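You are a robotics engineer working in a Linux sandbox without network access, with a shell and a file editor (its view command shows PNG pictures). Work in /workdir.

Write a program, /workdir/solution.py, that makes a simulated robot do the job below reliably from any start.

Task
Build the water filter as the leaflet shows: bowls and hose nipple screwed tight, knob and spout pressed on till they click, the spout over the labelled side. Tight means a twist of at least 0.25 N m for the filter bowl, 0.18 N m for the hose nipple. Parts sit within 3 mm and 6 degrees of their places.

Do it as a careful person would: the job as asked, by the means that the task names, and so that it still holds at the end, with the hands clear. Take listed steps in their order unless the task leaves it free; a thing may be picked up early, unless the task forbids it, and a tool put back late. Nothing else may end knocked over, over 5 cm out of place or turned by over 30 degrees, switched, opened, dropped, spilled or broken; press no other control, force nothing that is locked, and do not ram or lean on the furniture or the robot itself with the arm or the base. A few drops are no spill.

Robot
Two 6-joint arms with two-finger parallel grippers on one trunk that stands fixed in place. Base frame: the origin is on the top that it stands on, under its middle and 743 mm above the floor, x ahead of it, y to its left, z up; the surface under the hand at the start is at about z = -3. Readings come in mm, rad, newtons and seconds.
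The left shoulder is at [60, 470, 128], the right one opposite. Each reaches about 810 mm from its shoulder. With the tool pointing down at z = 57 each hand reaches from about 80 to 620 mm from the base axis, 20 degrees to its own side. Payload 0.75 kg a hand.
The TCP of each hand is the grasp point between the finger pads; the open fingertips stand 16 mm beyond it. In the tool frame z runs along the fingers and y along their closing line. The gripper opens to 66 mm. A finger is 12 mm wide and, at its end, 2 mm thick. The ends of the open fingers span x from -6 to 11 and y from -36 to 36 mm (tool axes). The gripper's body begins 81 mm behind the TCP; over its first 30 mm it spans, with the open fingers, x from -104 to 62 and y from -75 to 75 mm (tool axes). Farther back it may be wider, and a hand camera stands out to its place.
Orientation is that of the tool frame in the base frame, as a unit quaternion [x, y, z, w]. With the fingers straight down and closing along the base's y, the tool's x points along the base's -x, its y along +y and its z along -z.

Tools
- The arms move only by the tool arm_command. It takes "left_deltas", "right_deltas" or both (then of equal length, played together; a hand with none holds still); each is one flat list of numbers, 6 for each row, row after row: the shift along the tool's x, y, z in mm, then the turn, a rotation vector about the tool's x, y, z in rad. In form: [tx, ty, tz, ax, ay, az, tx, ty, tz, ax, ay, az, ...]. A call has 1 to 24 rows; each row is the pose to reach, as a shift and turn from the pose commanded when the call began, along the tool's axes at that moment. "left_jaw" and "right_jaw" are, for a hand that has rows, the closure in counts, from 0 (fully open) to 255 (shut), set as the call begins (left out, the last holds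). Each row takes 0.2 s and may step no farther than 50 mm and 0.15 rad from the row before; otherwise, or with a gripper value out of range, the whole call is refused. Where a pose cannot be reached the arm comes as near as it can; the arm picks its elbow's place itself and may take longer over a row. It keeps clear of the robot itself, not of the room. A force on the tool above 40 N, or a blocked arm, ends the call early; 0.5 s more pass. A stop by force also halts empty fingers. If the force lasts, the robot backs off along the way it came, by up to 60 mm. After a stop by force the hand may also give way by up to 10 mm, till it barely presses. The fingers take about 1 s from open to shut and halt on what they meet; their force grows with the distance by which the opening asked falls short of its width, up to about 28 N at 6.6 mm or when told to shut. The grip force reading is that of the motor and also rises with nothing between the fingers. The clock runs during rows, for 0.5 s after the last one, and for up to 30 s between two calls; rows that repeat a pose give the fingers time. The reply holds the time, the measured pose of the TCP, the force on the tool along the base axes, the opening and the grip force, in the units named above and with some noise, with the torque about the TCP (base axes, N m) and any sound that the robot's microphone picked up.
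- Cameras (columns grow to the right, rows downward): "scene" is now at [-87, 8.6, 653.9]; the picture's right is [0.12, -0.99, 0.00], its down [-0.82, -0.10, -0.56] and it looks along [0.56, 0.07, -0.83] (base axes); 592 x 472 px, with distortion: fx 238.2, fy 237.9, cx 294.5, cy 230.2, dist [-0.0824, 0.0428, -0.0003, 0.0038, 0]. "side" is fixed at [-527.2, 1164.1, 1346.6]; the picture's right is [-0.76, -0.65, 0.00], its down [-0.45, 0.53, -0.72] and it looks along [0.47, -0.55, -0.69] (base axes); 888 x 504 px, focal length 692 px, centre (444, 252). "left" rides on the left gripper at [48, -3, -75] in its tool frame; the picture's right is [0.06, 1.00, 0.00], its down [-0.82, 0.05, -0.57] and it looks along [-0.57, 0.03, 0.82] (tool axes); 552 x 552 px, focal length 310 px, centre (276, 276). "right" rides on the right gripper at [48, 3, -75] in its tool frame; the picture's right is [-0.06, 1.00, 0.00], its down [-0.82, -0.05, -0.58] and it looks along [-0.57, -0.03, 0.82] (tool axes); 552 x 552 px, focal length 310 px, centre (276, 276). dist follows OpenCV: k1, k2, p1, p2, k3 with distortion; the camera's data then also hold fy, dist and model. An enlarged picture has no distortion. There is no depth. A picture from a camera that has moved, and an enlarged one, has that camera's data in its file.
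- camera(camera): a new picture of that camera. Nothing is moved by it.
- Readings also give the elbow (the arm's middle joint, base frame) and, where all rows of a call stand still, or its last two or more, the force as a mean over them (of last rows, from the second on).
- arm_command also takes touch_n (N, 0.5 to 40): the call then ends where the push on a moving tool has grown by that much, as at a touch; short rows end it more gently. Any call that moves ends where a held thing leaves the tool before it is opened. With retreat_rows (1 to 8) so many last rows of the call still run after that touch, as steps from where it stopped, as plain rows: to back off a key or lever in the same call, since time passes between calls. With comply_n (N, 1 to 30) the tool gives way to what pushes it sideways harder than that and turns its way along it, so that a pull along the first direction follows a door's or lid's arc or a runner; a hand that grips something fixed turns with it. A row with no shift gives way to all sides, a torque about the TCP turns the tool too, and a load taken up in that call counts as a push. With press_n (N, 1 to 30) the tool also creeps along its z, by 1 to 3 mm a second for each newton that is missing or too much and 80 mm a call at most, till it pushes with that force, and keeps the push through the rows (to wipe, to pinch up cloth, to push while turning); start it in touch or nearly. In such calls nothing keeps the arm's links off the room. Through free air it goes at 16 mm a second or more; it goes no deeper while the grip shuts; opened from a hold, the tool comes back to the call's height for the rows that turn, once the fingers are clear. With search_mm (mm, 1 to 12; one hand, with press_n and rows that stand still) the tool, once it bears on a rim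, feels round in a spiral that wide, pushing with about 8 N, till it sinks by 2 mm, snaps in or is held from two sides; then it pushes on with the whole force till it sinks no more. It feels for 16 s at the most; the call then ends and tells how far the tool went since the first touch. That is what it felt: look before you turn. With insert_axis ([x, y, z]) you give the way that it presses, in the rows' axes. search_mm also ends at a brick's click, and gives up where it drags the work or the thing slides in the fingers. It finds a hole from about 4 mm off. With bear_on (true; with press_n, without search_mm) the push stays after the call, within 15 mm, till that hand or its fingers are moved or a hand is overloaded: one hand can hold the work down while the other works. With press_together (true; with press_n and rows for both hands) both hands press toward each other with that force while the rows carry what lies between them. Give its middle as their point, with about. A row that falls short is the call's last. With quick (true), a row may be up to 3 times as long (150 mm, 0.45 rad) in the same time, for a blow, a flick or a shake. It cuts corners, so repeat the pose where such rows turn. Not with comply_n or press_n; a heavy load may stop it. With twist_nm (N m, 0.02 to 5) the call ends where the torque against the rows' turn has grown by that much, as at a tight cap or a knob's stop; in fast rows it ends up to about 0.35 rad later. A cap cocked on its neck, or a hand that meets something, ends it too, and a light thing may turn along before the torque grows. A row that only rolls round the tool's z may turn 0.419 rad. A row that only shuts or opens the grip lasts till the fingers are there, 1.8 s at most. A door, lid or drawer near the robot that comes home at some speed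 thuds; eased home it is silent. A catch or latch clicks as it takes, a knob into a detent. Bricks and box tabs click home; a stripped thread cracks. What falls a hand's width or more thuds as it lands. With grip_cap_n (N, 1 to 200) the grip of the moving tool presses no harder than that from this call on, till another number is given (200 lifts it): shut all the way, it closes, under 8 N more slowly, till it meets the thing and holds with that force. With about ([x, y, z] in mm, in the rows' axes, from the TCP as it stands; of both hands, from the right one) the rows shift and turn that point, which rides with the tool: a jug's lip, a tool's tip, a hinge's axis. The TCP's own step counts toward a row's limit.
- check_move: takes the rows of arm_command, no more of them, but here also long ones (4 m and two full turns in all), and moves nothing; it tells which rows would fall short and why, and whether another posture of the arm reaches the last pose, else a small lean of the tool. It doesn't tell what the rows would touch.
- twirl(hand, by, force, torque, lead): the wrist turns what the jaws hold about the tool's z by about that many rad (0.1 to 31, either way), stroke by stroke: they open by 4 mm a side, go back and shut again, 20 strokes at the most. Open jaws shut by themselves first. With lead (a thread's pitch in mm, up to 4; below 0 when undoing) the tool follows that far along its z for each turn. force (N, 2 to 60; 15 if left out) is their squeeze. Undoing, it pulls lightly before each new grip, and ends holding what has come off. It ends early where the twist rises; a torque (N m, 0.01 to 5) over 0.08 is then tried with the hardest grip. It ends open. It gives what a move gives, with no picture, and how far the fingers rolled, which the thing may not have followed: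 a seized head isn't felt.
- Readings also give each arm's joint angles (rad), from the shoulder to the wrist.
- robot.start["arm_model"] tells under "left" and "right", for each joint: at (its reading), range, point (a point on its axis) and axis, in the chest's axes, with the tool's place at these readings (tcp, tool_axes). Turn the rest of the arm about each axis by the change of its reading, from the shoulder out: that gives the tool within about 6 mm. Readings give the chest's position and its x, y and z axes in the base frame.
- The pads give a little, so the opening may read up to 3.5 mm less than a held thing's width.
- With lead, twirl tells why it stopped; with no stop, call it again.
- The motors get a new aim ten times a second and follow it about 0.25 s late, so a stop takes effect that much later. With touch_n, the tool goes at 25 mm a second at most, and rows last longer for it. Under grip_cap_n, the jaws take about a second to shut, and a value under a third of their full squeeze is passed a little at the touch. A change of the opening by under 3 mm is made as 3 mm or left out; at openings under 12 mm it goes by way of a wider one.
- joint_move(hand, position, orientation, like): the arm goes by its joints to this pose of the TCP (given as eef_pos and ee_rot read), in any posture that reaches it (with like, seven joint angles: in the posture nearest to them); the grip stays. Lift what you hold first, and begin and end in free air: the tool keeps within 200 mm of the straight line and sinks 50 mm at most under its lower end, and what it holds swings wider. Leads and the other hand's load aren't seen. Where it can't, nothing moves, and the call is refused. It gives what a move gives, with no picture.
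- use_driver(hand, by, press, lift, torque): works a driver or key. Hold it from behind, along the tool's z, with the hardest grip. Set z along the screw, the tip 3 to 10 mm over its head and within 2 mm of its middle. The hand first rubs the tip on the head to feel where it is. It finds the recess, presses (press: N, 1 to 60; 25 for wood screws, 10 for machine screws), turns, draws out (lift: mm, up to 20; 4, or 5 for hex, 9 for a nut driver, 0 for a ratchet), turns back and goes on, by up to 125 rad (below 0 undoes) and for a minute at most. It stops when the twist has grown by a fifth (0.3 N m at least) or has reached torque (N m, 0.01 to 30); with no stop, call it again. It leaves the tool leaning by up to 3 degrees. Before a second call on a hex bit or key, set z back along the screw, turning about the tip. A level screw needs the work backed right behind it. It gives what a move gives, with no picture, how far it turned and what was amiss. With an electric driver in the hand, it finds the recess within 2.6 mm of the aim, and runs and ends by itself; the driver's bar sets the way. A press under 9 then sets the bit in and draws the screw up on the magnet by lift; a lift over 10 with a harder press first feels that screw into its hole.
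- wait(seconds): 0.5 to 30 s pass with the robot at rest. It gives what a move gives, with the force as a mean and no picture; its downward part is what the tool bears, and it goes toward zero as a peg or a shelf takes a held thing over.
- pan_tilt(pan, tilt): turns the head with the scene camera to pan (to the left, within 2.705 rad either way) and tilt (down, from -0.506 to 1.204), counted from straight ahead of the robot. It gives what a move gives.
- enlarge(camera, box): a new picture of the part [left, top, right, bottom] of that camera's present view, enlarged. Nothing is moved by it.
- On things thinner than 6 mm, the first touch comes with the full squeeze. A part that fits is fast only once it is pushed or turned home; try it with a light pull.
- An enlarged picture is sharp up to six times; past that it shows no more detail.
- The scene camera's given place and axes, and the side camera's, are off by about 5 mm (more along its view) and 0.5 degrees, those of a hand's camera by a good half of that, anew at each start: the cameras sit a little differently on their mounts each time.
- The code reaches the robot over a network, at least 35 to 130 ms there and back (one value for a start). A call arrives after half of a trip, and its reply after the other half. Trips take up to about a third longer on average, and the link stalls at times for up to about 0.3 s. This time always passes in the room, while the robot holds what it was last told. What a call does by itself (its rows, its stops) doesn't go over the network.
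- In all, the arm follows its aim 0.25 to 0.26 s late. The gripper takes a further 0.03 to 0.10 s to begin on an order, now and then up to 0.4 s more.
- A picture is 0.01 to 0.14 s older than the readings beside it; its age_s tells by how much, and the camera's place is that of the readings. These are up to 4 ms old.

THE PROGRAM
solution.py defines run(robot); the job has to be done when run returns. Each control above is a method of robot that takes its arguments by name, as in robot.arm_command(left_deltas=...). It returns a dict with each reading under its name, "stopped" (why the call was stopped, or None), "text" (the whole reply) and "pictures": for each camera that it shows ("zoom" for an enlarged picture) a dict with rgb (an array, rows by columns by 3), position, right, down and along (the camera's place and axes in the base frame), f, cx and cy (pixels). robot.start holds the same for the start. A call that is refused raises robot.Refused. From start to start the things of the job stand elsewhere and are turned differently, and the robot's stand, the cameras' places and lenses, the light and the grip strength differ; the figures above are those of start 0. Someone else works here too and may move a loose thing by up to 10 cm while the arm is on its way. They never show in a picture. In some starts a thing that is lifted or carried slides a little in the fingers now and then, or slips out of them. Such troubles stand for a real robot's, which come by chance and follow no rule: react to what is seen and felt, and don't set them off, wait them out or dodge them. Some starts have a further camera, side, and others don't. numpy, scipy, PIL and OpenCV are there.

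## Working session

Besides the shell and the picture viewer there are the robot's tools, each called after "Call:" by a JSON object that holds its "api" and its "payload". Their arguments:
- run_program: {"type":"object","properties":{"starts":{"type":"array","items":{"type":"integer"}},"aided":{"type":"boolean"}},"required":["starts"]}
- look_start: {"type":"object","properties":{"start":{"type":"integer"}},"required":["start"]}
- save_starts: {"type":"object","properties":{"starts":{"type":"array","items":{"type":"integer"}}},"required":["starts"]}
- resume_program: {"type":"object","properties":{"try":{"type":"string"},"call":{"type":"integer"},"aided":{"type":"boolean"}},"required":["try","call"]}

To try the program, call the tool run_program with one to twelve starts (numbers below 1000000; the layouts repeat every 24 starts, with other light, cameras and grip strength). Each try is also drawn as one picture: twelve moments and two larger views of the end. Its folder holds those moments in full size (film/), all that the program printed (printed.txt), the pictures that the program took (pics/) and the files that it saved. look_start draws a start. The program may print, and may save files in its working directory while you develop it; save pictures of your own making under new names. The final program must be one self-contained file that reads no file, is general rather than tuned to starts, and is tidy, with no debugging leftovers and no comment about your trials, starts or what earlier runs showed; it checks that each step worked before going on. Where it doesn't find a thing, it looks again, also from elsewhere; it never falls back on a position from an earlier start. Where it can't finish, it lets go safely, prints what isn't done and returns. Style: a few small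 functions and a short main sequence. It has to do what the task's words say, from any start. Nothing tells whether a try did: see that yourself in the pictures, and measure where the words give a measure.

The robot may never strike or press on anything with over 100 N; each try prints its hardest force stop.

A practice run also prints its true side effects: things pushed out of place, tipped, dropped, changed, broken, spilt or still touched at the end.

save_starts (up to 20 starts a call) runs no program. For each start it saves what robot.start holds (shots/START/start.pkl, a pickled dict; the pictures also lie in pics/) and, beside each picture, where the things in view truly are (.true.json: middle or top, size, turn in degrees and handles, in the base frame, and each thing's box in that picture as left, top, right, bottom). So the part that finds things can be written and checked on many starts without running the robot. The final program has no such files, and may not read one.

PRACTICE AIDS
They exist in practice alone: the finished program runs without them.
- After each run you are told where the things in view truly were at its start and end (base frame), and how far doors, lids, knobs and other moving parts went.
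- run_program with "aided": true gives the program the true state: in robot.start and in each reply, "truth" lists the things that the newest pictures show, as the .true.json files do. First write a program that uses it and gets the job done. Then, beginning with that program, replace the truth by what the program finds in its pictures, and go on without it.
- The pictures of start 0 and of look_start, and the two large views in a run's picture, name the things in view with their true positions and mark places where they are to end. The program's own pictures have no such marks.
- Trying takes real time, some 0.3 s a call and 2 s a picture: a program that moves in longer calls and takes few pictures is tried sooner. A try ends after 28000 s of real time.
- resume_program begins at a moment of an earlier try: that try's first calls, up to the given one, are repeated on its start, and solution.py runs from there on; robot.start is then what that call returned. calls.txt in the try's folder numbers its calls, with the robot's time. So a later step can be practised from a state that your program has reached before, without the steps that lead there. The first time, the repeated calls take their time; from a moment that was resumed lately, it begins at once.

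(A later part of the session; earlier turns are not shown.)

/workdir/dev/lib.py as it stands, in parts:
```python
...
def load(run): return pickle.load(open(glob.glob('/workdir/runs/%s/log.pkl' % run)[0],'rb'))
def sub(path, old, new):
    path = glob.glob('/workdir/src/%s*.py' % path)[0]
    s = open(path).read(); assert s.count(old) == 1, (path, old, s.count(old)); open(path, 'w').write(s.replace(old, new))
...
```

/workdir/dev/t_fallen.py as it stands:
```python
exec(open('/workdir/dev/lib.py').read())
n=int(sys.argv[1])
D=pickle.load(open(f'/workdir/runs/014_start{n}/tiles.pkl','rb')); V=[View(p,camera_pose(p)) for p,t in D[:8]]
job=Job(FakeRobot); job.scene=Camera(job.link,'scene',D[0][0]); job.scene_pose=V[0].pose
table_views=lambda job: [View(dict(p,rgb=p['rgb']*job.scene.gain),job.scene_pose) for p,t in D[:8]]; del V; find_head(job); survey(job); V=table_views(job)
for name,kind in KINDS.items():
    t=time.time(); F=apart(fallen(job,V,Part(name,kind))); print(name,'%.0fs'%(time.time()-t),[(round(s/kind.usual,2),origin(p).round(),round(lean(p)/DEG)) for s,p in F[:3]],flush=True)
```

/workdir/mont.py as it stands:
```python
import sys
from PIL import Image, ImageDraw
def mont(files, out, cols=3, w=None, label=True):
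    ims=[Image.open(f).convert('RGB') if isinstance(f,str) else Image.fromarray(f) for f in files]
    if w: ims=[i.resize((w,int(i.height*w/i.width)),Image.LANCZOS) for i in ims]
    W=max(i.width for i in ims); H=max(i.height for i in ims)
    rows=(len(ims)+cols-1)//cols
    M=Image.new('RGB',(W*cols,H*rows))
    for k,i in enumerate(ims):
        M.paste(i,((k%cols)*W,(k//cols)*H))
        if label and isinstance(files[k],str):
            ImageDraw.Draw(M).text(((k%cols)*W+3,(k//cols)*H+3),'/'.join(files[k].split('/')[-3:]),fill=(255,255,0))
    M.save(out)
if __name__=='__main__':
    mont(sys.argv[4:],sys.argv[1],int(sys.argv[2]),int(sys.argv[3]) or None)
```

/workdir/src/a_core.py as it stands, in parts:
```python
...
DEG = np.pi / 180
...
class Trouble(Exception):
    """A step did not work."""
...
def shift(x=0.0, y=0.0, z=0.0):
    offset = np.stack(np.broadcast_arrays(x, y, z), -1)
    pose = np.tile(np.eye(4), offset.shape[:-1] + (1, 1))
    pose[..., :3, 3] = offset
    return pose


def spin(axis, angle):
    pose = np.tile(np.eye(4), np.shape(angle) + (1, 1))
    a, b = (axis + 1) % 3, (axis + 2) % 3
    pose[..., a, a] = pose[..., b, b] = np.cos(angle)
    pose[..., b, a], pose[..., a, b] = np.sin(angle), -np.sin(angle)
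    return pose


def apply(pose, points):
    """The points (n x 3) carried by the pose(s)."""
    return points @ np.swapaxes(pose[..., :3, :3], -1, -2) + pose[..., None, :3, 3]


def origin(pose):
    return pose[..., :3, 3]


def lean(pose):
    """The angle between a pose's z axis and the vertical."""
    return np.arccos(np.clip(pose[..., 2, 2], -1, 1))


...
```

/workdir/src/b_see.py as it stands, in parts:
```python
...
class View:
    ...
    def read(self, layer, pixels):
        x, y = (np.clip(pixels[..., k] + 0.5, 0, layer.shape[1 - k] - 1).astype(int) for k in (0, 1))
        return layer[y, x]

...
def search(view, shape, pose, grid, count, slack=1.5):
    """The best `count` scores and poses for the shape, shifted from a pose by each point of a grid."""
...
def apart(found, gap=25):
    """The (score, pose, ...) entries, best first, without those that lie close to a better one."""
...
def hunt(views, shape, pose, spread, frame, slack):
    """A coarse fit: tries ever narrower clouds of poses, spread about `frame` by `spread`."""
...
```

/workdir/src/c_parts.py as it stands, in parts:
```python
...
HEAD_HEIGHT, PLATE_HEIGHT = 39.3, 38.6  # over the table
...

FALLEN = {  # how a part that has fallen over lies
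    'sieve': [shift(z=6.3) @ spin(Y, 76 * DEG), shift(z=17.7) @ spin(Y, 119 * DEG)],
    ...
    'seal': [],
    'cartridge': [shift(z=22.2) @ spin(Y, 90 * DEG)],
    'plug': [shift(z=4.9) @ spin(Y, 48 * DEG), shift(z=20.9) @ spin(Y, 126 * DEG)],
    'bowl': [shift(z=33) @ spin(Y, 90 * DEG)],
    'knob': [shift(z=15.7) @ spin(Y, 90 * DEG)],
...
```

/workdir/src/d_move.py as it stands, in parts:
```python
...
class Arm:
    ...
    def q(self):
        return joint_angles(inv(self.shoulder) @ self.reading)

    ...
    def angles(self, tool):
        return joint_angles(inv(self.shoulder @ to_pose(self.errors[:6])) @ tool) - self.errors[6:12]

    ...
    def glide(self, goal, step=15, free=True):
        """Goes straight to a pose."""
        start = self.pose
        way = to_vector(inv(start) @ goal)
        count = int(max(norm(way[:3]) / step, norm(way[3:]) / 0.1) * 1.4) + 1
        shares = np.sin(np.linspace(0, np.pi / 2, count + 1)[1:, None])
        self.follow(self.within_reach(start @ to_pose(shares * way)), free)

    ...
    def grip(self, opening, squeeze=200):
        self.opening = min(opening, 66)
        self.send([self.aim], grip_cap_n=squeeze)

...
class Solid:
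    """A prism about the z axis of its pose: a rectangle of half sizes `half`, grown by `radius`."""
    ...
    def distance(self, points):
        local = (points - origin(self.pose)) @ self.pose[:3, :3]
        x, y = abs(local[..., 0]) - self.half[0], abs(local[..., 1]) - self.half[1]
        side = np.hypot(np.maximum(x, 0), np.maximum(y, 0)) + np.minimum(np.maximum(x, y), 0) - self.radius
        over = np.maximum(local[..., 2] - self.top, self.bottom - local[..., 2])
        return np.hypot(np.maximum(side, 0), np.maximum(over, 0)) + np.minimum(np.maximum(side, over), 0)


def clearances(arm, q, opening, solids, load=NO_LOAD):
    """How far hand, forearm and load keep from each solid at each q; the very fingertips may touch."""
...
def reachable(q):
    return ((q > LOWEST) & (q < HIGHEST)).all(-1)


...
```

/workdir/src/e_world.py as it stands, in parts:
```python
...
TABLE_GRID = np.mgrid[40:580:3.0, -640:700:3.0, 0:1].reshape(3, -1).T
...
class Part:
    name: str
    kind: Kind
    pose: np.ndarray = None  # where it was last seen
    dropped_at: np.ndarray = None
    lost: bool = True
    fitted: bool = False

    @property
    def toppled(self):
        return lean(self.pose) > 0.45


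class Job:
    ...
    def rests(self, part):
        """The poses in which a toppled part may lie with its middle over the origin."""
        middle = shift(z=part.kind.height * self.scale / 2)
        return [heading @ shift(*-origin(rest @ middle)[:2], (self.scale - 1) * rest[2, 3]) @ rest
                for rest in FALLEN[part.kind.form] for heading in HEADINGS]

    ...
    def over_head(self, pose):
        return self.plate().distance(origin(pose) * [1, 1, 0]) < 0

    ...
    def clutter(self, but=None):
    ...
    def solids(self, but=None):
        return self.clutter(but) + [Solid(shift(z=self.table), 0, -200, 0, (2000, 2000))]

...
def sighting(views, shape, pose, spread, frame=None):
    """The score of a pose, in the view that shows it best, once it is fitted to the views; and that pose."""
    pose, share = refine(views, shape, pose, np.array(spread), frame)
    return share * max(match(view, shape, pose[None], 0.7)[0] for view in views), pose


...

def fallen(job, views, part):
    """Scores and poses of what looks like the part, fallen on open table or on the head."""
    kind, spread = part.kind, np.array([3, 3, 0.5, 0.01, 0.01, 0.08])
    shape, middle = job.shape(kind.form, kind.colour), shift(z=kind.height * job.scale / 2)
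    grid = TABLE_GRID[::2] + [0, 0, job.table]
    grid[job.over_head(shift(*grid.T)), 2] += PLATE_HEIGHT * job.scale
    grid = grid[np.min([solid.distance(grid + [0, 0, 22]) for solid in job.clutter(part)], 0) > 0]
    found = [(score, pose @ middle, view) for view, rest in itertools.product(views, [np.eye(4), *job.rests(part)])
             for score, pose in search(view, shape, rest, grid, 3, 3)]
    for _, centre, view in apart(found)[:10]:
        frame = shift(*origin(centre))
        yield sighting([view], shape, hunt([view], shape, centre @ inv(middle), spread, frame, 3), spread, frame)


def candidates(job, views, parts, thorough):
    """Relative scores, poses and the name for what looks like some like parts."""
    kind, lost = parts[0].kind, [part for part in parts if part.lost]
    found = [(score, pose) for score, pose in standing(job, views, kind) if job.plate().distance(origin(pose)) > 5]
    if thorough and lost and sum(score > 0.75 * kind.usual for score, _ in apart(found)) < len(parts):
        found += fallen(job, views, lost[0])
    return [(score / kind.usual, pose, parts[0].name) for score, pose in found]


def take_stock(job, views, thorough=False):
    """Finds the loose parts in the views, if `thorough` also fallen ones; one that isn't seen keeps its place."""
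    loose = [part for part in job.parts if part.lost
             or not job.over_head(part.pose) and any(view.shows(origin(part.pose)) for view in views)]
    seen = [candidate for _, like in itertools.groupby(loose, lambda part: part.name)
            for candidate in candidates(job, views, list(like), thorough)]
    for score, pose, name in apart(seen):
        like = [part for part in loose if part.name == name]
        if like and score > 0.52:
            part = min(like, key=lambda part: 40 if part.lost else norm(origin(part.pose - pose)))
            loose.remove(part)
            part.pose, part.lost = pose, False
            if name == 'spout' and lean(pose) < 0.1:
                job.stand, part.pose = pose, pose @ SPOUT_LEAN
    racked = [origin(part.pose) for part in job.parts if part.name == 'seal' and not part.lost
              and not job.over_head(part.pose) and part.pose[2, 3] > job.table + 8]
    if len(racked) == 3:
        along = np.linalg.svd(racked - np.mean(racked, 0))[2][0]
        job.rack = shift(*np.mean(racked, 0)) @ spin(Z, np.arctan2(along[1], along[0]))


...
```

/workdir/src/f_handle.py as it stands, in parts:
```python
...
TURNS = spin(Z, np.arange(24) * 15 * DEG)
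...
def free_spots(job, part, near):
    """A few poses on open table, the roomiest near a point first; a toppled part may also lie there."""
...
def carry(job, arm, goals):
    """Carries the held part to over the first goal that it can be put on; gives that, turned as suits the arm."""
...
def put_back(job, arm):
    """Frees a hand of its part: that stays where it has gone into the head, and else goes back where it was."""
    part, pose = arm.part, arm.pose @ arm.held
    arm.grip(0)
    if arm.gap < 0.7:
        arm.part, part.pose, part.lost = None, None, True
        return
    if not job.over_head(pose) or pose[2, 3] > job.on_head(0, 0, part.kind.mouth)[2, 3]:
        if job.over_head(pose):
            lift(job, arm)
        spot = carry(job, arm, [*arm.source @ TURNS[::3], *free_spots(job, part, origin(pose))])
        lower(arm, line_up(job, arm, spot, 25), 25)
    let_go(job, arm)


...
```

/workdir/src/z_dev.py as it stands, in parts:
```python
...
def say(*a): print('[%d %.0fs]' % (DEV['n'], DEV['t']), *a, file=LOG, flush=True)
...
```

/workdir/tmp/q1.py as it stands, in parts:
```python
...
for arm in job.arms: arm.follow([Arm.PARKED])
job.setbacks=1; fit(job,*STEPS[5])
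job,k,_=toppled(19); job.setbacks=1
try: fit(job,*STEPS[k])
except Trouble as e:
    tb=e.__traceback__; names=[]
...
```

```bash
cd /workdir && python - <<'EOF'
exec(open('/workdir/dev/lib.py').read())
sub('e_', "    dropped_at: np.ndarray = None\n", "    dropped_at: tuple = (0, 0, 0)\n")
sub('e_', "lean(self.pose) > 0.45", "lean(self.pose) > 0.4")
s=open('src/e_world.py').read(); a=s.index('def fallen('); b=s.index('def candidates(')
s=s[:a]+'''def fallen(job, views, part):
    """Scores and poses of what looks like the part, fallen on the table or the head; a top falls away from its foot."""
    kind, spread = part.kind, np.array([3, 3, 0.7, 0.04, 0.04, 0.08])
    shape, middle = job.shape(kind.form, kind.colour), shift(z=kind.height * job.scale / 2)
    start = part.dropped_at if part.pose is None else origin(part.pose)
    grid = TABLE_GRID[::2] + [0, 0, job.table]
    grid[job.over_head(shift(*grid.T)), 2] += PLATE_HEIGHT * job.scale
    grid = grid[np.min([solid.distance(grid + [0, 0, 22]) for solid in job.clutter(part)], 0) > 0]
    found = [(score * (0.8 if (origin(pose @ middle) - start)[:2] @ pose[:2, 2] < 0 else 1), pose @ middle, view)
             for view, rest in itertools.product(views, [np.eye(4), *job.rests(part)])
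             for score, pose in search(view, shape, rest, grid, 3, 3)]
    for _, centre, view in apart(found)[:10]:
        pose = centre @ inv(middle)
        frame = shift(*origin(pose))
        yield sighting([view], shape, hunt([view], shape, pose, spread, frame, 3), spread, frame)


'''+s[b:]; open('src/e_world.py','w').write(s)
sub('c_', "FALLEN = {  # how a part that has fallen over lies", "FALLEN = {  # how a part that has fallen over lies or leans")
sub('c_', "[shift(z=22.2) @ spin(Y, 90 * DEG)]", "[spin(Y, angle * DEG) @ shift(-22.2) for angle in (90, 72, 54, 36)]")
sub('c_', "[shift(z=33) @ spin(Y, 90 * DEG)]", "[spin(Y, angle * DEG) @ shift(-33) for angle in (90, 72, 54, 36)]")
sub('f_', "        arm.part, part.pose, part.lost = None, None, True\n", "        arm.part, part.pose, part.lost, part.dropped_at = None, None, True, tuple(origin(pose))\n")
sub('f_', '''        spot = carry(job, arm, [*arm.source @ TURNS[::3], *free_spots(job, part, origin(pose))])
''', '''        spots = [*arm.source @ TURNS[::3], *free_spots(job, part, origin(pose))]
        spot = carry(job, arm, sorted(spots, key=lambda spot: lean(spot) > 0.4))
''')
EOF
cat > src/z_topple.py <<'EOF'

# ---- development only: topples cartridges and bowls on purpose, to practise picking them up again
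_lift, DICE = lift, []
def lift(job, arm):
    _lift(job, arm)
    if not DICE: DICE.append(np.random.default_rng(int(abs(job.head[1, 3]) * 1000)))
    if job.setbacks == 0 and arm.part.kind.form in ('cartridge', 'bowl'):
        held = arm.pose @ arm.held
        for _ in range(30):
            az = DICE[0].uniform(0, 7); frame = shift(*origin(held)) @ spin(Z, az)
            tool = shift(z=-8) @ frame @ spin(Y, .45) @ inv(frame) @ arm.pose; q = arm.angles(tool)
            if reachable(q) and clearances(arm, q[None], 66, job.solids(arm.part)).min() > 12: break
        else: return
        say('DROP', arm.part.name, round(az / DEG))
        arm.glide(tool); arm.grip(66); arm.glide(arm.pose @ shift(z=-15)); arm.grip(0)
        raise Trouble('dropped on purpose: ' + arm.part.name)
_persist = persist
def persist(job, step, *a):
    ok = _persist(job, step, *a)
    if not ok: say('FAILED', a); print('FAILED', a[:1])
    return ok or bool(a)
EOF
cat dev/resume.py; time python dev/t_fallen.py 26 2>&1 | tail -12
```

```text
# usage: resume.py RUN STEP COUNT  -> builds solution.py, prints the call number
exec(open('/workdir/dev/lib.py').read())
import base64, subprocess
D = load(sys.argv[1]); st = next(s for s in D['states'] if sum(f for _, f in s['parts']) == int(sys.argv[2])); st['count'] = int(sys.argv[3])
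subprocess.run(['/workdir/build.sh', *sys.argv[4:], 'z_dev.py'])
s = open('/workdir/solution.py').read().replace('RESUME = None', 'RESUME = %r' % base64.b64encode(pickle.dumps(st)))
open('/workdir/solution.py', 'w').write(s); print('call', st['n'])
    view, shape = job.overlook(origin(job.on_head(300, 0, 100)), 650), Shape(PIECES['leaflet'])
                  ~~~~~~~~~~~~^^^^^^^^^^^^^^^^^^^^^^^^^^^^^^^^^^^^^^^
  File "/workdir/src/e_world.py", line 51, in overlook
    view = View(self.scene.shoot(self.scene_pose, point, radius), self.scene_pose)
                ~~~~~~~~~~~~~~~~^^^^^^^^^^^^^^^^^^^^^^^^^^^^^^^^
  File "/workdir/src/d_move.py", line 40, in shoot
    picture = self.link.call('enlarge', camera=self.name, box=box)['pictures']['zoom']
              ~~~~~~~~~~~~~~^^^^^^^^^^^^^^^^^^^^^^^^^^^^^^^^^^^^^^
  File "/workdir/src/d_move.py", line 19, in call
    reply = getattr(self.robot, control)(**arguments)
            ~~~~~~~^^^^^^^^^^^^^^^^^^^^^
AttributeError: type object 'FakeRobot' has no attribute 'enlarge'
real	0m19.290s
user	0m19.056s
sys	0m0.106s
```

```bash
cd /workdir && sed -i 's/^job=Job(FakeRobot);/find_leaflet=lambda job: Solid(shift(900),0,0,1)\njob=Job(FakeRobot);/; s/for name,kind in KINDS.items():/for name,kind in [(n,k) for n,k in KINDS.items() if k.height>100 and n!="spout"]:/' dev/t_fallen.py; (python dev/t_fallen.py 26 > tmp/ka.txt & python dev/t_fallen.py 33 > tmp/kb.txt; wait); cat tmp/ka.txt tmp/kb.txt | sed 's/np.float64//g; s/array//g'
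```

```text
Still running in the background as job /tmp/bash_jobs.1000/c5a234f034cf (pid 21247).
```

```bash
cd /workdir && cat tmp/ka.txt tmp/kb.txt | sed 's/np.float64//g; s/array//g'
```

```text
sediment cartridge 126s [((0.77), ([ 268., -181.,   42.]), 33), ((0.72), ([514.,  69.,  12.]), 89), ((0.7), ([269., -90.,  46.]), 31)]
carbon cartridge 78s [((0.65), ([ 469., -161.,    8.]), 41), ((0.44), ([ 476., -276.,   11.]), 47), ((0.33), ([376., 226.,  18.]), 93)]
clay cartridge 246s [((0.53), ([145., 342.,   9.]), 31), ((0.48), ([179., 243.,  19.]), 79), ((0.36), ([246., 141.,  12.]), 60)]
sediment cartridge 108s [((0.78), ([ 273., -141.,   43.]), 34), ((0.66), ([255.,  34.,  46.]), 30), ((0.6), ([266., -43.,  47.]), 32)]
carbon cartridge 91s [((0.34), ([336., 276.,  17.]), 92), ((0.34), ([407., 153.,   7.]), 38), ((0.32), ([434., 624.,  10.]), 49)]
clay cartridge 247s [((0.38), ([443.,  47.,  14.]), 90), ((0.33), ([444., 145.,  17.]), 90), ((0.31), ([436., 188.,  18.]), 86)]
```

```bash
cd /workdir && kill -- -$(cat /tmp/bash_jobs.1000/c5a234f034cf/pid); python - <<'EOF'
exec(open('/workdir/dev/lib.py').read())
sub('e_', "    dropped_at: tuple = (0, 0, 0)\n", "    last_known: np.ndarray = None  # where it surely was\n")
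s=open('src/e_world.py').read(); a=s.index('def fallen('); b=s.index('def candidates(')
s=s[:a]+'''def may_rest(job, part, pose):
    """Whether a part can stay so: it isn't in another thing, and a tall one that leans has something to lean on."""
    balls = job.balls(part)
    gap = min((solid.distance(apply(pose, balls[:, :3])) - balls[:, 3]).min() for solid in job.clutter(part))
    return -10 < gap < (12 if part.kind.height > 100 and 0.2 < lean(pose) < 1.4 else np.inf)


def fallen(job, views, part):
    """Scores and poses of what looks like the part, fallen on the table or the head; a top falls the farthest."""
    kind, spread = part.kind, np.array([3, 3, 0.7, 0.04, 0.04, 0.08])
    shape, middle = job.shape(kind.form, kind.colour), shift(z=kind.height * job.scale / 2)
    start, radius = (origin(job.head), 900) if part.last_known is None else (part.last_known, 70 + 110 * job.setbacks)
    grid = TABLE_GRID[::2][norm((TABLE_GRID[::2] - start)[:, :2], axis=1) < radius] + [0, 0, job.table]
    grid[job.over_head(shift(*grid.T)), 2] += PLATE_HEIGHT * job.scale
    grid = grid[np.min([solid.distance(grid + [0, 0, 22]) for solid in job.clutter(part)], 0) > 0]
    found = [(score * (0.8 if (origin(pose @ middle) - start)[:2] @ pose[:2, 2] < 0 else 1), pose @ middle, view)
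             for view, rest in itertools.product(views, [np.eye(4), *job.rests(part)])
             for score, pose in search(view, shape, rest, grid, 3, 3) if may_rest(job, part, pose)]
    for _, centre, view in apart(found)[:10]:
        frame = shift(*origin(centre @ inv(middle)))
        score, pose = sighting([view], shape, hunt([view], shape, centre @ inv(middle), spread, frame, 3), spread, frame)
        yield score * may_rest(job, part, pose), pose


'''+s[b:]; open('src/e_world.py','w').write(s)
sub('f_', "part.dropped_at = None, None, True, tuple(origin(pose))", "part.last_known = None, None, True, origin(pose)")
sub('f_', '''    part.pose = pose
    if part.name == 'spout' and job.over_head(pose):''', '''    part.pose, part.last_known = pose, origin(pose)
    if part.name == 'spout' and job.over_head(pose):''')
s=open('dev/t_fallen.py').read()
s=s.replace("lambda job: Solid(shift(900),0,0,1)","lambda job: (lambda st: Solid(**dict(st['leaflet'], pose=job.head @ inv(st['head']) @ st['leaflet']['pose'])))(load('028_start%d' % (n + 120))['states'][0])")
s=s[:s.index('for name,kind')]+'''job.setbacks=1
for k in (5,6,7,11,13):
    p=job.parts[k]; t=time.time(); F=apart(fallen(job,V,Part(p.name,p.kind,None,origin(p.pose)))); print(n,p.name[:4],'%.0fs'%(time.time()-t),*['%.2f %s %d;'%(s/p.kind.usual,origin(q).round(),round(lean(q)/DEG)) for s,q in F[:2]],flush=True)
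'''
open('dev/t_fallen.py','w').write(s)
EOF
(for n in 26 24 29; do timeout 190 python dev/t_fallen.py $n; done > tmp/ka.txt & for n in 25 32 34; do timeout 190 python dev/t_fallen.py $n; done > tmp/kb.txt; wait); cat tmp/ka.txt tmp/kb.txt
```

```text
26 sedi 34s 0.35 [204.  94.  48.] 57; 0.18 [295.  49.  51.] 49;
26 carb 12s 0.47 [413. 192.  13.] 41; 0.15 [387. 182.   8.] 36;
26 clay 45s 0.29 [350.  24.  46.] 39; 0.28 [345. -42.  44.] 34;
26 bowl 37s 0.17 [ 417. -166.   15.] 33; 0.14 [ 578. -313.   19.] 52;
26 bowl 31s 0.15 [ 577. -312.   21.] 53; 0.14 [ 332. -232.   19.] 56;
24 sedi 31s 0.41 [433. 123.   7.] 44; 0.27 [518. 328.  14.] 40;
24 carb 15s 0.24 [513. 410.  22.] 90; 0.13 [454. 342.   7.] 37;
24 clay 32s 0.26 [396. 223.  17.] 80; 0.20 [395. 146.  12.] 38;
24 bowl 60s 0.53 [282.  10.  55.] 34; 0.47 [287. 108.  56.] 35;
29 sedi 32s 0.25 [489. 429.  13.] 51; 0.16 [319. 296.  45.] 54;
29 carb 28s 0.24 [418. 401.  17.] 92; 0.21 [405. 469.  10.] 33;
29 clay 49s 0.34 [304. 399.   8.] 35; 0.32 [283. 379.  43.] 35;
29 bowl 40s 0.31 [355. 131.  58.] 77; 0.29 [395. -18.  57.] 78;
29 bowl 22s 0.19 [326.  81.  24.] 63; 0.18 [397. -66.  13.] 36;
25 sedi 26s 0.21 [316. 144.  51.] 50; 0.19 [528. 234.  11.] 40;
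25 carb 19s 0.22 [520. 380.  17.] 90; 0.12 [465. 259.   8.] 37;
25 clay 29s 0.30 [367.  73.  46.] 36; 0.26 [547. 133.  12.] 52;
25 bowl 36s 0.37 [386. -98.  64.] 74; 0.31 [ 392. -212.   64.] 75;
25 bowl 24s 0.20 [ 450. -166.   22.] 50; 0.11 [ 512. -272.   27.] 97;
32 sedi 32s 0.27 [192. 323.  47.] 72; 0.24 [398. 455.  -4.] 9;
32 carb 15s 0.20 [269. 366.  14.] 62; 0.14 [359. 413.  10.] 36;
32 clay 47s 0.39 [329. 392.  12.] 56; 0.37 [281. 374.  42.] 35;
32 bowl 23s 0.25 [448. -69.  21.] 54; 0.19 [550.  20.  19.] 48;
34 sedi 31s 0.44 [397. 307.  47.] 30; 0.44 [319. 267.  53.] 66;
34 carb 11s 0.28 [395. 305.  46.] 40; 0.20 [452. 397.   7.] 43;
34 clay 51s 0.45 [322. 312.  15.] 62; 0.37 [416. 127.   9.] 40;
34 bowl 27s 0.16 [379. -96.  64.] 63; 0.11 [ 499. -128.   29.] 99;
```

```bash
cd /workdir && ls && wc -l src/*
```

```text
build.sh
dev
lg
mont.py
pics
runs
shots
solution.py
src
src_run020
start0
tmp
   136 src/a_core.py
   307 src/b_see.py
    85 src/c_parts.py
   359 src/d_move.py
   426 src/e_world.py
   306 src/f_handle.py
   285 src/g_job.py
    14 src/x_cal.py
    26 src/x_probe.py
    18 src/x_tiles.py
    33 src/x_twist.py
    95 src/z_dev.py
    20 src/z_drop.py
    21 src/z_topple.py
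  2131 total
```

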